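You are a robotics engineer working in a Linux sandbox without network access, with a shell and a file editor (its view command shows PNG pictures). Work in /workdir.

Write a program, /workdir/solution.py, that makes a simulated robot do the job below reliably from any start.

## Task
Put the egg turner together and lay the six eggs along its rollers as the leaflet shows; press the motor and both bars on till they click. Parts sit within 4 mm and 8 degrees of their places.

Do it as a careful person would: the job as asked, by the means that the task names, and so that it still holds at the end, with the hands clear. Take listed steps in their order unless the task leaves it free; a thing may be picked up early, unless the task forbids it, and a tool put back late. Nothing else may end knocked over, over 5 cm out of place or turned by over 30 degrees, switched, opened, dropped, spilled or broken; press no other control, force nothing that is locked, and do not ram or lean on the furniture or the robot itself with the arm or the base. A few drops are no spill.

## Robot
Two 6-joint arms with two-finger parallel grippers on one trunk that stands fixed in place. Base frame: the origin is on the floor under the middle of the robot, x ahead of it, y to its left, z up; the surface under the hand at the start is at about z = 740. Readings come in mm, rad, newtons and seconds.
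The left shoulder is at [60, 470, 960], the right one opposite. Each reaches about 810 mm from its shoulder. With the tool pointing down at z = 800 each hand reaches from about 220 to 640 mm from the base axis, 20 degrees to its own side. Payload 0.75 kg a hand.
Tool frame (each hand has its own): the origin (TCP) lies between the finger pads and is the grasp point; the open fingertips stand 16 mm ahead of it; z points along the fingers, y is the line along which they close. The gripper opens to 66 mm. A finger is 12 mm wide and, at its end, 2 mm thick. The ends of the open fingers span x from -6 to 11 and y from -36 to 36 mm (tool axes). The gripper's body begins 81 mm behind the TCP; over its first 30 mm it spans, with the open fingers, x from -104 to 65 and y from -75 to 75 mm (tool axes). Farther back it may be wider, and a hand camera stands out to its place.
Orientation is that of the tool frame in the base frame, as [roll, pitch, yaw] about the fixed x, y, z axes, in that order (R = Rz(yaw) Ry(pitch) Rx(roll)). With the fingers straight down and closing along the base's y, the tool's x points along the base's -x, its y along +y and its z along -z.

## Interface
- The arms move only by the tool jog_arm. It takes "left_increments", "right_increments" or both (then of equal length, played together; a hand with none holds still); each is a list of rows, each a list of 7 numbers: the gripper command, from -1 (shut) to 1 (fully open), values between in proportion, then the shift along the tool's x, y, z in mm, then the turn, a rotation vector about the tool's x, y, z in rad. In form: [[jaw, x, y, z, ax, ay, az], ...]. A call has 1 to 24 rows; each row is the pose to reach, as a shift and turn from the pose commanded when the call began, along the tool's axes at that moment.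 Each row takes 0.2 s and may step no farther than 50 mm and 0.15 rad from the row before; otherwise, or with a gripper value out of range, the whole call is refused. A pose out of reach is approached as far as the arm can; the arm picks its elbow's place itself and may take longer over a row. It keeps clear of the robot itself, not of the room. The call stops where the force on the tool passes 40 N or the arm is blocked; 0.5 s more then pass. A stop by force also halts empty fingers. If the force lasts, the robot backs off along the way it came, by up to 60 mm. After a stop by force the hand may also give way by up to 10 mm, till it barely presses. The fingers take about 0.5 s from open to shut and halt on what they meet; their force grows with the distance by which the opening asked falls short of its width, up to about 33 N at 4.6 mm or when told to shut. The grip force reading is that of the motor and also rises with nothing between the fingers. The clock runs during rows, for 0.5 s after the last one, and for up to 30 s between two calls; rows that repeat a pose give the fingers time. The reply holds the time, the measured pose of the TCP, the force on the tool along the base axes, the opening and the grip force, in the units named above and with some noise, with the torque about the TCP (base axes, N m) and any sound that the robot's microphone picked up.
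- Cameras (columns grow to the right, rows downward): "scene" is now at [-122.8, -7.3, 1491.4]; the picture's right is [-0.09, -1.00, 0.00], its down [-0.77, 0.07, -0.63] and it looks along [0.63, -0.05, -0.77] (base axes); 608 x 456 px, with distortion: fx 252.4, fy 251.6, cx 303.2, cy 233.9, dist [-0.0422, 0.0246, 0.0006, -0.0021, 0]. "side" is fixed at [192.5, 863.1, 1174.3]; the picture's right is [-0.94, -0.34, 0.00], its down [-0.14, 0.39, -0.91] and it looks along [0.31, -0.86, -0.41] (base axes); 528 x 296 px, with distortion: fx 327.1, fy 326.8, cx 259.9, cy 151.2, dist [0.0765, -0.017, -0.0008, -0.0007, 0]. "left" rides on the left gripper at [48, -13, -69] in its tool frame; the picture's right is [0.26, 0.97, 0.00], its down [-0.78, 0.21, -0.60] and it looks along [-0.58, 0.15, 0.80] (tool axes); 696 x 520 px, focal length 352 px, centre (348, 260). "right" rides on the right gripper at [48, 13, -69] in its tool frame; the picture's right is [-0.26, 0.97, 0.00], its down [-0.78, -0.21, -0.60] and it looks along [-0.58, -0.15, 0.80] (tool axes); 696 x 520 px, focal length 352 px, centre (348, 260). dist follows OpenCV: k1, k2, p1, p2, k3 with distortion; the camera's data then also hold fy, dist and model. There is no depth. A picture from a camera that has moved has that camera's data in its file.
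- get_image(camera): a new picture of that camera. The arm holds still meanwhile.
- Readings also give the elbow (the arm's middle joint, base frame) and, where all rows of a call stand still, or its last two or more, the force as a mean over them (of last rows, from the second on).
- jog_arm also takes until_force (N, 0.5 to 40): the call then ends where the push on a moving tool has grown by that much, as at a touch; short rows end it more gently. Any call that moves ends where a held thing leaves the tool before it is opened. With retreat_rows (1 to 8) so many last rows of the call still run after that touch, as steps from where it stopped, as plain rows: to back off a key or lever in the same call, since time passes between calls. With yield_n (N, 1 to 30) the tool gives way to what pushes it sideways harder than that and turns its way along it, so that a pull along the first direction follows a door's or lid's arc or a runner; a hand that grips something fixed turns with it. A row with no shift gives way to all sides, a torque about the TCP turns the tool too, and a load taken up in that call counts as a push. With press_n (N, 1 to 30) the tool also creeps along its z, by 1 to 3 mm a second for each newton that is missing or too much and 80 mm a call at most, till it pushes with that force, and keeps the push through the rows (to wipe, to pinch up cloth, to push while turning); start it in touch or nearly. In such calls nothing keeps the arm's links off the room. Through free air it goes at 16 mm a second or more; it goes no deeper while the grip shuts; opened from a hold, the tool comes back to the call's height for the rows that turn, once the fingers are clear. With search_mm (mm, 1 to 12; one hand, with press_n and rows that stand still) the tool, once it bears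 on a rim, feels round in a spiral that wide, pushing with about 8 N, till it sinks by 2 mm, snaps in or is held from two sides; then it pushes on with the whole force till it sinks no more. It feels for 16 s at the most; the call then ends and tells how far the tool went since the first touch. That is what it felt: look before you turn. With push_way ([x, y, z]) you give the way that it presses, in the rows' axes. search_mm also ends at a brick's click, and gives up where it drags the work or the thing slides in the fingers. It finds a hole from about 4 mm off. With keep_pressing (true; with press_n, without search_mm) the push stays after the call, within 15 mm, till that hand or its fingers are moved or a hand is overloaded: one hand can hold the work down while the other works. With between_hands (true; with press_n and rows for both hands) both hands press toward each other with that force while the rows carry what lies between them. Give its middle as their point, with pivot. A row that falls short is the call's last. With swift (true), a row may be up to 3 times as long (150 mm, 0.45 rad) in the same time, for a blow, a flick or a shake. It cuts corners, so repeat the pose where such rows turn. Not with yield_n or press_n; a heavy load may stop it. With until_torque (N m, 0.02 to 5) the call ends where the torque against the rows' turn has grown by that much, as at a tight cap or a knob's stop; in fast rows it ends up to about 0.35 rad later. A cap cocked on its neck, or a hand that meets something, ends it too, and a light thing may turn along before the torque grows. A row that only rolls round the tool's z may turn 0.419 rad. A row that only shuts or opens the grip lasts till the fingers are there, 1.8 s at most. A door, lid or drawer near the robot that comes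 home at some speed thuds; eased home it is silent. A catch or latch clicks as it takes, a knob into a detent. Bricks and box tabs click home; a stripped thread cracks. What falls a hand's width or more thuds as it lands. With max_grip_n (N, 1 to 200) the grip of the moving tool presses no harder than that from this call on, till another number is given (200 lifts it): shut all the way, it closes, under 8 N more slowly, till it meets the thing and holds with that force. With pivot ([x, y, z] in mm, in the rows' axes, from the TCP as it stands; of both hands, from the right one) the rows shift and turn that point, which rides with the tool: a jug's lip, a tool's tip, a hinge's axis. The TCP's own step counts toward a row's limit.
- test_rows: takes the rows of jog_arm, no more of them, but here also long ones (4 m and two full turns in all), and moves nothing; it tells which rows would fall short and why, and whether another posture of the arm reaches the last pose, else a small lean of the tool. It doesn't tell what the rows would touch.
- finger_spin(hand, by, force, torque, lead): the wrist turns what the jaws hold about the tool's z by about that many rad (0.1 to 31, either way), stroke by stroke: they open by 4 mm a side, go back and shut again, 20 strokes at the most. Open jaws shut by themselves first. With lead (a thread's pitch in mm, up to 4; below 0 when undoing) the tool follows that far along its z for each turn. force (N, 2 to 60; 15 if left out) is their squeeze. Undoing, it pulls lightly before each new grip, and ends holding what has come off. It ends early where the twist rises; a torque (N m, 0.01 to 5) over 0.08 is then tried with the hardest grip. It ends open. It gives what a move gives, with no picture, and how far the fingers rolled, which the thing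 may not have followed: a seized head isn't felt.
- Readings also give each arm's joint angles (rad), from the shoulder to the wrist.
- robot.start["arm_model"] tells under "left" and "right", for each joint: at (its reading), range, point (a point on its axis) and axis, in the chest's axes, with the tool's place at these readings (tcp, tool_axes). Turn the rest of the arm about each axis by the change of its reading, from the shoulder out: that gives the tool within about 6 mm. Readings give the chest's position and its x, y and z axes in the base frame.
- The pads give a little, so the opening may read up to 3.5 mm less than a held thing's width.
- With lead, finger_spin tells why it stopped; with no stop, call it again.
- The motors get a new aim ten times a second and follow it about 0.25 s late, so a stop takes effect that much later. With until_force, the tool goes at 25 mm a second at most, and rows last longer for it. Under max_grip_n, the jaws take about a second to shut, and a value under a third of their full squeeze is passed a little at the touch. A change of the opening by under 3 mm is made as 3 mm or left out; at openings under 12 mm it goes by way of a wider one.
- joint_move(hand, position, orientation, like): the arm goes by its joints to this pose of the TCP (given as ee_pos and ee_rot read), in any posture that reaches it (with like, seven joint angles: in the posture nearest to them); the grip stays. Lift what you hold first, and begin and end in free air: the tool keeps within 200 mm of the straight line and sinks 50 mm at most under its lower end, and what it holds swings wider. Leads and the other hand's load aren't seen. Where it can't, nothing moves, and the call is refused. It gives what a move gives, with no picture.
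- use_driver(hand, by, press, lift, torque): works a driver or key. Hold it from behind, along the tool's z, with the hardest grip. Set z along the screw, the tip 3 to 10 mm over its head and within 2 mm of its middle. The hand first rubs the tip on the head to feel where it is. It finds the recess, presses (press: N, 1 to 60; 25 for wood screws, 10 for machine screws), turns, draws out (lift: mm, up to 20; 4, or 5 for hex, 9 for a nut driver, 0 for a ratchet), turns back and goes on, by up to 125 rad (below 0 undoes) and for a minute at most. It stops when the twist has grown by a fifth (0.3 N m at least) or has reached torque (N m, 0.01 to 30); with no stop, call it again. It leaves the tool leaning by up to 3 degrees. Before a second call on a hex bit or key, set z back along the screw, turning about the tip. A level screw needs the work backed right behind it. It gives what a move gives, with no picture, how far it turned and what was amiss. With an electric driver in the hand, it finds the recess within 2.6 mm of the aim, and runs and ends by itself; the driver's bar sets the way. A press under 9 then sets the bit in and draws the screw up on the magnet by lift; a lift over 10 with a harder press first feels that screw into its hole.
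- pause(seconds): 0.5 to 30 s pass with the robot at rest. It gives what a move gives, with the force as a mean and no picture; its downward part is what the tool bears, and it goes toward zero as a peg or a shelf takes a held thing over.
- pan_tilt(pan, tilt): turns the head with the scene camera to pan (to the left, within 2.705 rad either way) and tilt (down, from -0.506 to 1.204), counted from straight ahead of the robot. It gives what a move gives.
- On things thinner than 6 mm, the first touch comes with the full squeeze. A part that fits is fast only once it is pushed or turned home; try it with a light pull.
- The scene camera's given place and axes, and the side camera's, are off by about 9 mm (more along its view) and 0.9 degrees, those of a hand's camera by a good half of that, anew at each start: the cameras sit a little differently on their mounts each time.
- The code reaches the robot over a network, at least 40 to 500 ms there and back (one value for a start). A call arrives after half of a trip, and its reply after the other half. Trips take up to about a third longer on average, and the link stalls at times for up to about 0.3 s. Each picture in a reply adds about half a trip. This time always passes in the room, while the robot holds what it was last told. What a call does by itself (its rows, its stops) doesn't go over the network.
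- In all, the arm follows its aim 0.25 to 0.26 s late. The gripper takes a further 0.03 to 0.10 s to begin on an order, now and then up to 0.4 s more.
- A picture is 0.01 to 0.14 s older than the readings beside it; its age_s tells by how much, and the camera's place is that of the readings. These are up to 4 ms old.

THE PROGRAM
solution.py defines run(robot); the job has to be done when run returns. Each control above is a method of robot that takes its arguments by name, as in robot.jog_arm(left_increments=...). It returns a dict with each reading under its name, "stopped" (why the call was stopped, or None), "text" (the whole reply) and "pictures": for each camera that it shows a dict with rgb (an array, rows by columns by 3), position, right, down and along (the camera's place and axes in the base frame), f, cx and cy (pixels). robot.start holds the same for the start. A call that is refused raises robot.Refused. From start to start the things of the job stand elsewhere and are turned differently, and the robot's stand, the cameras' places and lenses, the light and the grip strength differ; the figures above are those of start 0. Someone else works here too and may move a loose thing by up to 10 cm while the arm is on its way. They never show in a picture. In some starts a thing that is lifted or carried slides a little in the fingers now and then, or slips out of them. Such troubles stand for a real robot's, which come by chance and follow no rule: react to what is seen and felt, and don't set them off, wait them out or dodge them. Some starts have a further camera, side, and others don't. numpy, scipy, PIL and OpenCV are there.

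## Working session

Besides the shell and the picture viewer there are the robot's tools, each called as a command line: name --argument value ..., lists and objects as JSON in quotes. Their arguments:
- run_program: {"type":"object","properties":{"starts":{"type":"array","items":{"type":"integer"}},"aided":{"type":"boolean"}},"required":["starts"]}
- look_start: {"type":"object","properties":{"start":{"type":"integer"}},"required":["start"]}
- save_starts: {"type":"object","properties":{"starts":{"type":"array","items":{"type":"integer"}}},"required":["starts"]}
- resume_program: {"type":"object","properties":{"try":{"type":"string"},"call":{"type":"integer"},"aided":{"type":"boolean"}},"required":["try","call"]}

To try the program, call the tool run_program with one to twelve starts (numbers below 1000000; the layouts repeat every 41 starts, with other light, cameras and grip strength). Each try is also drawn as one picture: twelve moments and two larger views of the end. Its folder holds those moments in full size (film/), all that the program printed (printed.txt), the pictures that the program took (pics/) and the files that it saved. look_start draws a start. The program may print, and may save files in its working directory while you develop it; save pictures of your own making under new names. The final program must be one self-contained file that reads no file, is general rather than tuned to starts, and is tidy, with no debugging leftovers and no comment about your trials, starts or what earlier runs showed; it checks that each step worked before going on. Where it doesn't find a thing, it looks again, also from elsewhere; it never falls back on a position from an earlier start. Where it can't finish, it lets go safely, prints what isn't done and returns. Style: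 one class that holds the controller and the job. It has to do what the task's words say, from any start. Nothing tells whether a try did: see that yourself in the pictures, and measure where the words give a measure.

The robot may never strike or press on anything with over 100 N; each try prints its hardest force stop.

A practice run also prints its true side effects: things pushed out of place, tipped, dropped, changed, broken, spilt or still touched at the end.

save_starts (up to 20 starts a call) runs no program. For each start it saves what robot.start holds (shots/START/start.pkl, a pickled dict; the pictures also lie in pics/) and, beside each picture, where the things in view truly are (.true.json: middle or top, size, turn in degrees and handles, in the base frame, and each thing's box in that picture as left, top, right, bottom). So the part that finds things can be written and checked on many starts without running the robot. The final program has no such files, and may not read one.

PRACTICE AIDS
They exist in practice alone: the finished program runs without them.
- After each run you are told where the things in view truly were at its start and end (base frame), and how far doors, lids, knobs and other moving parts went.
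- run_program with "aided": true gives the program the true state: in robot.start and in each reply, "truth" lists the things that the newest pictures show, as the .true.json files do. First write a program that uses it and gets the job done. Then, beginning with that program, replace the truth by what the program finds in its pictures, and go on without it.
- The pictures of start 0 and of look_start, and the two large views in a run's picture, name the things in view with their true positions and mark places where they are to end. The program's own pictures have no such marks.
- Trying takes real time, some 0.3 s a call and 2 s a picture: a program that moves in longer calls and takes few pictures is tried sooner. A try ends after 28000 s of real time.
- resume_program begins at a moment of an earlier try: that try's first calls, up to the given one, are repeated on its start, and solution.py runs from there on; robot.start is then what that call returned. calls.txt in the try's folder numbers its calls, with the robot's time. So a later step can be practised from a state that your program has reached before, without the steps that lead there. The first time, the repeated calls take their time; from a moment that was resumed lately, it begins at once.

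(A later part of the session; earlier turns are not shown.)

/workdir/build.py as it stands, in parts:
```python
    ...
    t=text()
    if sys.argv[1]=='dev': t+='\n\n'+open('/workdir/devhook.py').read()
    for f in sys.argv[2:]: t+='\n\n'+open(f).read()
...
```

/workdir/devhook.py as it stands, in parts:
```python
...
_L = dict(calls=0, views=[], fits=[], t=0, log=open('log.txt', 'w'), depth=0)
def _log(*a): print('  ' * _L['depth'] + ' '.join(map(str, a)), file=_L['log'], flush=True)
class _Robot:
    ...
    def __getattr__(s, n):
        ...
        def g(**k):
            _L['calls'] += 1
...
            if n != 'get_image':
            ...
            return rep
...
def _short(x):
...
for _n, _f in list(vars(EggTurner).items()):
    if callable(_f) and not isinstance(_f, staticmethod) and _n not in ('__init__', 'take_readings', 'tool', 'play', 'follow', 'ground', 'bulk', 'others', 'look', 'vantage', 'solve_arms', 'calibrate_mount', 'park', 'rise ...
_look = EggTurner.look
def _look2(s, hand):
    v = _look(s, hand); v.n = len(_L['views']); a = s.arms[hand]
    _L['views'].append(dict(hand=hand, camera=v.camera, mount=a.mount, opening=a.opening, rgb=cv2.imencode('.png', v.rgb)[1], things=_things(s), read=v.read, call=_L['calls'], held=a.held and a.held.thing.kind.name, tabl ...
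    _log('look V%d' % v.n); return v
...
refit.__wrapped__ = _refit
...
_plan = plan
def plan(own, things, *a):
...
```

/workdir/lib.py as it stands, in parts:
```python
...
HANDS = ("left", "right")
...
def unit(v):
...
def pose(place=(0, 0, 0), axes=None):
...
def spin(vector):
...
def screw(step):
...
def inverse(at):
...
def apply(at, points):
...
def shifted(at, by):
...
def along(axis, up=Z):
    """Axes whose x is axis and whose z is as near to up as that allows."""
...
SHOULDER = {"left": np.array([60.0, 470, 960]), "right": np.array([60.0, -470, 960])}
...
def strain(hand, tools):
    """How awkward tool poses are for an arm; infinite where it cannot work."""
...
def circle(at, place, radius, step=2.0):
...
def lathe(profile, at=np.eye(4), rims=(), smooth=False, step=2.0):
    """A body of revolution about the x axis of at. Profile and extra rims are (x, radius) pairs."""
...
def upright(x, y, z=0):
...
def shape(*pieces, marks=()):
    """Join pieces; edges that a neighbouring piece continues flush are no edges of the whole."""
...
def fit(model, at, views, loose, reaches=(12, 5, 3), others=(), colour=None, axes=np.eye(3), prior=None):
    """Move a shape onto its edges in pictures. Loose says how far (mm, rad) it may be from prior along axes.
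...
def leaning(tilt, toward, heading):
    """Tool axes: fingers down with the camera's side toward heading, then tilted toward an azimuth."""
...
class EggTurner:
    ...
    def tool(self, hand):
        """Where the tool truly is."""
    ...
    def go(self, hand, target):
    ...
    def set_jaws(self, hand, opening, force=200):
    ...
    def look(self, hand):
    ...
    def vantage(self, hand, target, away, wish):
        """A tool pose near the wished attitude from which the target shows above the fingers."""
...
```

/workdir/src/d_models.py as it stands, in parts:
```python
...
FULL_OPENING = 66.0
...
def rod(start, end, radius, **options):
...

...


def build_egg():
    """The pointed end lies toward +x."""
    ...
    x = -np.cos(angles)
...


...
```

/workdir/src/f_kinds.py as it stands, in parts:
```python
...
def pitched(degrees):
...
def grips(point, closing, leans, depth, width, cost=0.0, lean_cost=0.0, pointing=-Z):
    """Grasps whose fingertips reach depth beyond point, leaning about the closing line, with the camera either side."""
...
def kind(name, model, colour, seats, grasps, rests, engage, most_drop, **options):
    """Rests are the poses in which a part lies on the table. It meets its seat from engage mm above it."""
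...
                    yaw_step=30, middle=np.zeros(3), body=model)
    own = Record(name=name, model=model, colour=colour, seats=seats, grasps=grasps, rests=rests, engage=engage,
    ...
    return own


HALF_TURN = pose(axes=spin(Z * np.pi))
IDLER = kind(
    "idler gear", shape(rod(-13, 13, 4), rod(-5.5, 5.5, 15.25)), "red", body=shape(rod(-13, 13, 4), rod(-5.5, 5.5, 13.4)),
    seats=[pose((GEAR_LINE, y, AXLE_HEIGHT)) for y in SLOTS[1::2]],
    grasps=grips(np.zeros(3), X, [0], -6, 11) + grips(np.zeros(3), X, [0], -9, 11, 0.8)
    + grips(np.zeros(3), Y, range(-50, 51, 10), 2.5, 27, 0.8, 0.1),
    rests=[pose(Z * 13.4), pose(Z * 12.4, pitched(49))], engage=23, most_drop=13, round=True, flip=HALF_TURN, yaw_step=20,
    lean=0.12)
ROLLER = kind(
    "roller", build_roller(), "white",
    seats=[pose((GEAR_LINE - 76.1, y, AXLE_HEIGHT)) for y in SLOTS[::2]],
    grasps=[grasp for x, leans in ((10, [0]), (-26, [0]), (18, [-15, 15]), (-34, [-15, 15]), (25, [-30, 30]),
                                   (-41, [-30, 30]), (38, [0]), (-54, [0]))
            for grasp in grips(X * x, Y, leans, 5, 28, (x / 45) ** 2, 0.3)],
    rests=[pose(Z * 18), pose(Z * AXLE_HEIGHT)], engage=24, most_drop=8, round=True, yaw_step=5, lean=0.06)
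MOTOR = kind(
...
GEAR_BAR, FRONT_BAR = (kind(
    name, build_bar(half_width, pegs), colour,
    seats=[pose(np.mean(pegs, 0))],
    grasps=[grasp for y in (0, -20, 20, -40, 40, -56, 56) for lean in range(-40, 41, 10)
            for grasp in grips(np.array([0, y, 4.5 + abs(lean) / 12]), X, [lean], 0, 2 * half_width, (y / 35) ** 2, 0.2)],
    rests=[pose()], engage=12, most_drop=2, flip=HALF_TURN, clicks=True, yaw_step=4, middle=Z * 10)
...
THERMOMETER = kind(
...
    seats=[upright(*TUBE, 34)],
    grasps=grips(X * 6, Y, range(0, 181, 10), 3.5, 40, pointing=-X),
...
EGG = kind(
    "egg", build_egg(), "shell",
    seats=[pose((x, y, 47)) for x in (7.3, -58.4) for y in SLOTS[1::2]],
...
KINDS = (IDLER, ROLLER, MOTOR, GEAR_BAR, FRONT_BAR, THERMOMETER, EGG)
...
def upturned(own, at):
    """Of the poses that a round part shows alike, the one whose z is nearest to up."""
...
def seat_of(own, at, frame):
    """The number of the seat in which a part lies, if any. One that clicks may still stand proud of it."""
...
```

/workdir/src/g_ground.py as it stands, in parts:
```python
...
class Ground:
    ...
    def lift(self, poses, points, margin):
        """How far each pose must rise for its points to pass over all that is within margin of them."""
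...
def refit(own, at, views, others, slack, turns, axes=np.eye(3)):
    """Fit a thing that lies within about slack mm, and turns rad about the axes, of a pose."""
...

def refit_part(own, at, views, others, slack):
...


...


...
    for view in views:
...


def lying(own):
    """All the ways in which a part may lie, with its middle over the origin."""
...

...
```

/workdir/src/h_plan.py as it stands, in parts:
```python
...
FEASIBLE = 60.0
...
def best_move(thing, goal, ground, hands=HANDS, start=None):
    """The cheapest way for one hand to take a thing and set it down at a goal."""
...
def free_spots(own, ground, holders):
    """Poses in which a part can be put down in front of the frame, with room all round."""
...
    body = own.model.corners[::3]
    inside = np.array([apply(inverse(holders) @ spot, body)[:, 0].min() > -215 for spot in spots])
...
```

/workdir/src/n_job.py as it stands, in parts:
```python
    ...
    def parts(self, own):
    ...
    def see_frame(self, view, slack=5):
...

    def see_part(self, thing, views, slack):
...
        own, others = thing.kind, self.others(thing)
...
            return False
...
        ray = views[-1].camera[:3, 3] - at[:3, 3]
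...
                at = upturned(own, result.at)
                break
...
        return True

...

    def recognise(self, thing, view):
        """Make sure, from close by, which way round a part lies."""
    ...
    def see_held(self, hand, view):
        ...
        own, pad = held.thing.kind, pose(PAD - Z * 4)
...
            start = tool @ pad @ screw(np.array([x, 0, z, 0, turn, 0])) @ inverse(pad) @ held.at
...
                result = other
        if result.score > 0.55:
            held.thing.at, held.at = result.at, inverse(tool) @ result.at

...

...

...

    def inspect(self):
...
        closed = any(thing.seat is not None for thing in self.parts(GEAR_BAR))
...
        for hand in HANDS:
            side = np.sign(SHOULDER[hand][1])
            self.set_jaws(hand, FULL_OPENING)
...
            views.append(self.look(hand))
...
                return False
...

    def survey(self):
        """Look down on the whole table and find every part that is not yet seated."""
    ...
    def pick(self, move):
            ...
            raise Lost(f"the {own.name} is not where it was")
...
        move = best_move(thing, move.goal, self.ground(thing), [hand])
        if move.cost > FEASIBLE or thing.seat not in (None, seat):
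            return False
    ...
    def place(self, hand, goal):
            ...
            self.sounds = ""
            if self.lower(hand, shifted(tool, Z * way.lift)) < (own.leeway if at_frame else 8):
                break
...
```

View /workdir/v/a.png

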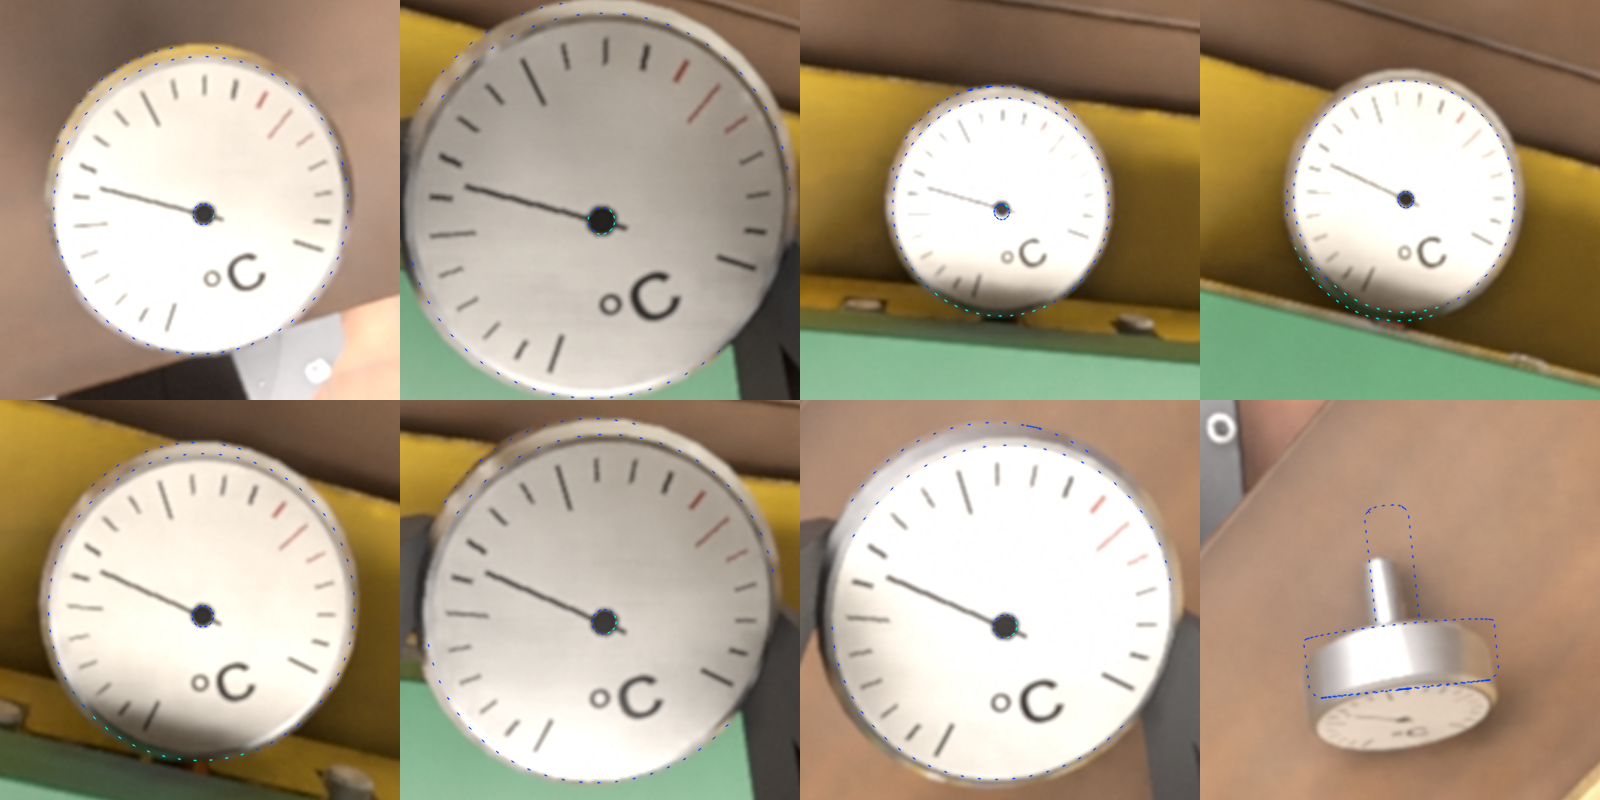

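```bash
cd /workdir && cat > ed.py <<'E'
def sub(path, old, new):
    path='/workdir/'+path; s=open(path).read(); assert s.count(old)==1,(path,old[:60],s.count(old)); open(path,'w').write(s.replace(old,new))
def cut(path, start, end, new):
    path='/workdir/'+path; s=open(path).read(); assert s.count(start)==1,(path,start,s.count(start)); a=s.index(start); b=s.index(end,a+1) if end else len(s); open(path,'w').write(s[:a]+new+s[b:])
E
python - <<'E'
from ed import *
sub('src/d_models.py','''def build_egg():''','''def build_thermometer():
    return shape(rod(-25, 0, 3.9), lathe([(0, 20), (10.5, 20), (12, 18.5)], rims=[(0, 20), (12, 18.3)], smooth=True),
                 marks=[circle(np.eye(4), 12, 1.3)])


def build_egg():''')
sub('src/f_kinds.py','''"thermometer", shape(rod(-25, 0, 3.9), lathe([(0, 19.8), (11, 19.8), (12, 19)])), "white",''','''"thermometer", build_thermometer(), "white",''')
sub('src/f_kinds.py','''    rests=[upright(0, 0, 25), pose(Z * 12, pitched(90)), pose(Z * 20), pose(Z * 16.8, pitched(-33))],
    engage=26, most_drop=14, round=True, middle=X * 6)''','''    rests=[upright(0, 0, 25), pose(Z * 20), pose(Z * 12, pitched(90)), pose(Z * 16.8, pitched(-33))], stable=2,
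    engage=26, most_drop=14, round=True, middle=X * 6, leeway=10, lean=0.1)''')
sub('src/f_kinds.py','''    grasps=grips(X * -3, Y, range(-50, 51, 10), 4, 40, 0, 0.3),
    rests=[pose(Z * 19.8)], engage=14, most_drop=6, round=True, force=9, least_drop=1.5)''','''    grasps=grips(X * -3, Y, range(-50, 51, 10), 4, 40, 0, 0.3) + grips(X * -3, Y, range(-50, 51, 10), 2.2, 40, 1, 0.3),
    rests=[pose(Z * 19.8)], engage=14, most_drop=3.5, round=True, force=9, least_drop=1)''')
sub('src/f_kinds.py','''round=True, flip=HALF_TURN, yaw_step=20)''','''round=True, flip=HALF_TURN, yaw_step=20,
    lean=0.12)''')
sub('src/f_kinds.py','''most_drop=8, round=True, yaw_step=5)''','''most_drop=8, round=True, yaw_step=5, lean=0.06)''')
sub('src/f_kinds.py','''    defaults = dict(round=False, flip=None, force=200, clicks=False, least_drop=0.5, yaw_step=30, middle=np.zeros(3), body=model)''',
'''    defaults = dict(round=False, flip=None, force=200, clicks=False, least_drop=0.5, leeway=4, lean=0.02, stable=1,
                    yaw_step=30, middle=np.zeros(3), body=model)''')
cut('src/g_ground.py','def refit_part(','def lying(own):','''def refit_part(own, at, views, others, slack):
    level = along(at[:3, 0] * [1, 1, 0] + 1e-6 * X)
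    standing = abs(at[2, 0]) > 0.95
    return refit(own, at, views, others, slack, (own.lean if standing else 0.01, own.lean, 0.15), level)


def settled(own, at):
    """The pose with the tilt of the most alike of the ways in which a part rests."""
    rest = min(own.rests, key=lambda rest: abs(np.arcsin(rest[2, 0]) - np.arcsin(np.clip(at[2, 0], -1, 1))))
    return pose(at[:3, 3], along(at[:3, 0] * [1, 1, 0] + 1e-6 * X) @ rest[:3, :3])


def true_axis(own, at, views, others):
    """One picture does not tell how an egg is pitched, but each gives a plane that holds its axis."""
    planes = 0.003 * (np.eye(3) - np.outer(at[:3, 0], at[:3, 0]))
    for view in views:
        seen = refit(own, at, [view], others, 4, (0.01, 0.2, 0.2), upturned(own, at)[:3, :3])
        if seen.score > 0.7 and seen.count > 25:
            normal = unit(np.cross(seen.at[:3, 3] - view.camera[:3, 3], seen.at[:3, 0]))
            planes = planes + np.outer(normal, normal)
    axis = np.linalg.eigh(planes)[1][:, 0]
    return pose(at[:3, 3], along(axis * np.sign(axis @ at[:3, 0])))


''')
sub('src/h_plan.py','''    yaws = [0] if abs(own.rests[0][2, 0]) > 0.99 else np.radians([0, 45, 90, 135])
    spots = np.array([holders @ pose((x, y, 0), spin(Z * yaw)) @ own.rests[0]
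                      for x in (-190, -155) for y in range(-240, 241, 60) for yaw in yaws])
''','''    spots = np.array([holders @ pose((x, y, 0), spin(Z * np.radians(yaw))) @ rest for rest in own.rests[:own.stable]
                      for yaw in range(0, 1 if abs(rest[2, 0]) > 0.99 else 360 if own.flip is None else 180, 45)
                      for x in (-190, -155) for y in range(-240, 241, 60)])
''')
cut('src/n_job.py','    def see_part(','    def recognise(','''    def see_part(self, thing, views, slack):
        """Refit a part. Its depth and tilt in a picture are least certain, so prefer a pose in which it would rest."""
        own, others = thing.kind, self.others(thing)
        free = refit_part(own, thing.at, views, others, slack)
        if free.score < 0.6 or free.count < 20:
            return False
        at = upturned(own, free.at)
        ray = views[-1].camera[:3, 3] - at[:3, 3]
        for rest in self.resting(thing, at):
            start = pose(at[:3, 3] + ray * (rest[2, 3] - at[2, 3]) / max(ray[2], 50), rest[:3, :3])
            result = fit(own.model, start, views, (3, 3, 0.1, 0.003, 0.003, 0.1), (5, 3, 3), others)
            if result.score > free.score - 0.07:
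                at = upturned(own, result.at)
                break
        thing.at, thing.seat = at, seat_of(own, at, self.frame)
        return True

    def resting(self, thing, at):
        """The poses near a given one in which a part would be borne by a seat, or by what is under it."""
        own, poses = thing.kind, []
        tilts = [at] if own is EGG else [settled(own, at), at]
        for seat in own.seats:
            if np.linalg.norm((self.frame @ seat - at)[:3, 3]) < 9:
                poses += [shifted(tilts[0], Z * (self.frame @ seat - at)[2, 3])]
        ground = self.ground(thing)
        for tilt in tilts:
            shaken = np.array([shifted(tilt, (x, y, 0)) for x, y in product((-2, -1, 0, 1, 2), repeat=2)])
            rise = ground.lift(shaken, own.skin, 0).min()
            if abs(rise) < 7:
                poses.append(shifted(tilt, Z * rise))
        return poses

''')
cut('src/n_job.py','''        result = refit(own, held.thing.at, [view], (), (3, 0.5, 3)''','    def survey(','''        result = refit(own, held.thing.at, [view], (), (3, 0.5, 2), (0.01, 0.01, 0.01), tool[:3, :3])
        slides = [(0, 0, 0)] if result.score > 0.8 else product((-6, 0, 6), (0, 6), (-0.3, -0.15, 0, 0.15, 0.3))
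        for x, z, turn in slides:
            start = tool @ pad @ screw(np.array([x, 0, z, 0, turn, 0])) @ inverse(pad) @ held.at
            other = fit(own.model, start, [view], (4, 0.5, 4, 0.02, 0.1, 0.02), (16, 8, 4, 3), axes=tool[:3, :3])
            if other.count >= 20 and other.score > result.score + (0.2 if own is EGG else 0.06):
                result = other
        if result.score > 0.55:
            held.thing.at, held.at = result.at, inverse(tool) @ result.at

    def see_pitch(self, hand, thing, view):
        """Take a second look at an egg, across its length, to tell how it is pitched."""
        across = np.arctan2(thing.at[1, 0], thing.at[0, 0]) + np.pi / 2
        tools = [self.vantage(hand, thing.at[:3, 3], 190, leaning(0.5, toward, toward + np.pi + aside))
                 for toward in (across, across + np.pi) for aside in (-1.2, 0, 1.2)]

        def shown(tool):
            rays = [unit(thing.at[:3, 3] - camera[:3, 3]) for camera in (view.camera, tool @ self.arms[hand].mount)]
            return abs(np.cross(*rays) @ thing.at[:3, 0]) - 0.1 * strain(hand, tool)

        self.go(hand, max(tools, key=shown))
        thing.at = true_axis(thing.kind, thing.at, [view, self.look(hand)], self.others(thing))

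    def inspect(self):
        """Look at the frame from both sides and check all that has been laid into it and is not yet held in."""
        closed = any(thing.seat is not None for thing in self.parts(GEAR_BAR))
        laid = [thing for thing in self.things if thing.seat is not None and not thing.pressed
                and not (closed and (thing.kind is IDLER or thing.kind is ROLLER))]
        views, doubted = [], laid
        for hand in HANDS:
            side = np.sign(SHOULDER[hand][1])
            self.set_jaws(hand, FULL_OPENING)
            self.go(hand, self.vantage(hand, apply(self.frame, Z * 30), 270, leaning(0.35, -side * 1.5, side * 1.6)))
            views.append(self.look(hand))
            if not self.see_frame(views[-1], 12):
                return False
            views[-1].frame = self.frame
            for thing in doubted:
                before = thing.at, thing.seat
                if self.see_part(thing, views[-1:], 3) and thing.seat is not None:
                    doubted = [other for other in doubted if other is not thing]
                elif hand == HANDS[0]:
                    thing.at, thing.seat = before
        for thing in doubted:
            thing.seat = None
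        views[0].camera = self.frame @ inverse(views[0].frame) @ views[0].camera
        for thing in laid:
            if thing.kind is EGG and thing.seat is not None:
                thing.at = true_axis(EGG, thing.at, views, self.others(thing))
                thing.seat = seat_of(EGG, thing.at, self.frame)
        return True

''')
sub('src/n_job.py','''        move = best_move(thing, move.goal, self.ground(thing), [hand])
        if move.cost > FEASIBLE or thing.seat not in (None, seat):''','''        if own is EGG:
            self.see_pitch(hand, thing, views[0])
            thing.seat = seat_of(own, thing.at, self.frame)
        move = best_move(thing, move.goal, self.ground(thing), [hand])
        if move.cost > FEASIBLE or thing.seat not in (None, seat):''')
sub('src/n_job.py','''< (4 if at_frame else 8):''','''< (own.leeway if at_frame else 8):''')
sub('devhook.py',"""            _L['calls'] += 1
            rep = f(**k); _L['t'] = rep.get('t', _L['t'])""","""            _L['calls'] += 1
            rep = f(**k); _L['t'] = rep.get('t', _L['t']); _L['truth'] = rep.get('truth') or _L.get('truth')""")
sub('devhook.py',"""table=a.table))""","""table=a.table, truth=_L.get('truth')))""")
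sub('devhook.py',"""'work', 'advance')""","""'work', 'advance', 'resting')""")
sub('devhook.py',"""_plan = plan""","""_axis = true_axis
def true_axis(own, at, views, others):
    r = _axis(own, at, views, others); _log('AXIS', r[:3, 3], 'down %.0f -> %.0f' % tuple(-np.degrees(np.arcsin([at[2, 0], r[2, 0]]))), 'yaw %.0f' % np.degrees(np.arctan2(r[1, 0], r[0, 0])), _tr(own, r)); return r
def _tr(own, at):
    key = {'egg': 'pullet', 'wide bar': 'wide', 'narrow bar': 'narrow'}.get(own.name, own.name)
    ts = [t for t in _L.get('truth') or [] if key in t['name']]
    if not ts: return ''
    t = min(ts, key=lambda t: np.linalg.norm(t['centre'] - at[:3, 3]))
    h = t['foot_top_z'][1] - t['foot_top_z'][0]; c = abs(np.cos(np.radians(t['tilt']))); s = np.sqrt(1 - c * c)
    p = np.linspace(0, min(s, .7), 300); H = 39.4 * (c + np.sqrt(np.maximum(s * s - p * p, 0))) + 53 * p
    return 'TRUE %s yaw %d tilt %d' % ([int(x) for x in t['centre']], t['yaw'], t['tilt']) + (' pitch %.0f' % np.degrees(np.arcsin(p[np.argmin(abs(H[:np.argmax(H) + 1] - h))])) if own is EGG else '')
_see = EggTurner.see_part
def _see2(s, thing, views, slack):
    r = _see(s, thing, views, slack); _log('SEEN', r, _short(thing), 'x', thing.at[:3, 0].round(2).tolist(), 'seat', thing.seat, _tr(thing.kind, thing.at)); return r
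EggTurner.see_part = _see2
_plan = plan""")
E
python build.py dev; python -c "import lib"; echo /workdir/runs/023_start0/state472.pkl > resume.txt; head -3 runs/023_start0/calls.txt | cut -c1-100; wc -l runs/023_start0/calls.txt
```

```text
1 0.9 s joint_move
2 1.7 s joint_move
3 5.7 s jog_arm
1060 runs/023_start0/calls.txt
```

resume_program --try "023_start0" --call 472 --aided true

```text
start 0: the program ran to its end; ended at 1581 s after 285 calls; force stops 0; side effects: none; picture: runs/024_start0/film.png
truly, at the start (base frame, mm): egg roller middle [443.0, 347.0, 768.0], turned -90.0 degrees; egg roller middle [443.0, 299.0, 768.0], turned -90.0 degrees; egg roller middle [443.0, 251.0, 768.0], turned -90.0 degrees; egg roller middle [443.0, 203.0, 768.0], turned -90.0 degrees; idler gear middle [647.0, 330.0, 753.0], turned 36.0 degrees; idler gear middle [549.0, 427.0, 753.0], turned 37.0 degrees; idler gear middle [603.0, 415.0, 753.0], turned -67.0 degrees; dial thermometer middle [387.0, -300.0, 758.0], turned 163.0 degrees; pullet egg middle [469.0, -204.0, 768.0], turned -90.0 degrees; pullet egg middle [634.0, -286.0, 760.0], turned 170.0 degrees; pullet egg middle [527.0, -336.0, 767.0], turned 108.0 degrees; pullet egg middle [689.0, -367.0, 760.0], turned 3.0 degrees; pullet egg middle [670.0, -171.0, 759.0], turned 152.0 degrees; pullet egg middle [533.0, -462.0, 760.0], turned -1.0 degrees; turner motor middle [337.0, -447.0, 761.0], turned 148.0 degrees; wide gear bar middle [306.0, 0.0, 747.0], turned -92.0 degrees
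truly, at the end (base frame, mm): egg roller middle [449.0, 42.0, 768.0], turned -90.0 degrees; egg roller middle [447.0, 98.0, 768.0], turned -90.0 degrees; egg roller middle [449.0, -14.0, 768.0], turned -90.0 degrees; egg roller middle [449.0, -71.0, 768.0], turned -90.0 degrees; idler gear middle [523.0, -42.0, 768.0], turned 91.0 degrees; idler gear middle [524.0, 14.0, 768.0], turned 90.0 degrees; idler gear middle [525.0, 70.0, 768.0], turned -90.0 degrees; dial thermometer middle [561.0, 74.0, 769.0], turned 43.0 degrees; pullet egg middle [408.0, 70.0, 786.0], turned -90.0 degrees; pullet egg middle [407.0, 14.0, 786.0], turned -90.0 degrees; pullet egg middle [472.0, 14.0, 786.0], turned -90.0 degrees; pullet egg middle [473.0, -42.0, 786.0], turned -90.0 degrees; pullet egg middle [407.0, -42.0, 786.0], turned -90.0 degrees; pullet egg middle [473.0, 70.0, 786.0], turned -90.0 degrees; turner motor middle [547.0, -98.0, 769.0], turned -90.0 degrees; wide gear bar middle [524.0, 0.0, 792.0], turned -90.0 degrees
Done.
calls 757 views 50 t 1580.8 cpu 19
```

```bash
cd /workdir && ls && wc -l src/*.py
```

```text
__pycache__
ba1.py
ba3.pkl
build.py
ck.py
cs.py
devhook.py
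devlib.py
dt.py
dv.py
ed.py
eg.py
exp1.py
exp2.py
fing0.py
fing1.pkl
fing1.py
fing2.pkl
fing2.py
fing3.pkl
fing3.py
fm.py
fr1.pkl
fr1.py
fr2.pkl
fr2.py
fr2b.pkl
fr3.py
fr4.pkl
fr4.py
gb.py
geo.py
js1.py
js2.py
js3.py
js4.py
js5.py
kin.py
ld.py
lf.py
lg.sh
lib.py
mont.py
old
or2.py
or3.py
ortho.py
ov.py
pics
plot.py
pm1.py
pm2.py
pm3.py
pt.py
resume.txt
runs
rv.py
s1.pkl
s2.pkl
shots
show.py
solution.py
src
start0
t1.py
tf.py
tp.py
truth.py
v
  138 src/a_math.py
  122 src/b_shape.py
  131 src/c_vision.py
  140 src/d_models.py
   74 src/e_colour.py
  100 src/f_kinds.py
  215 src/g_ground.py
   93 src/h_plan.py
  320 src/m_arm.py
  381 src/n_job.py
    4 src/z_run.py
 1718 total
```

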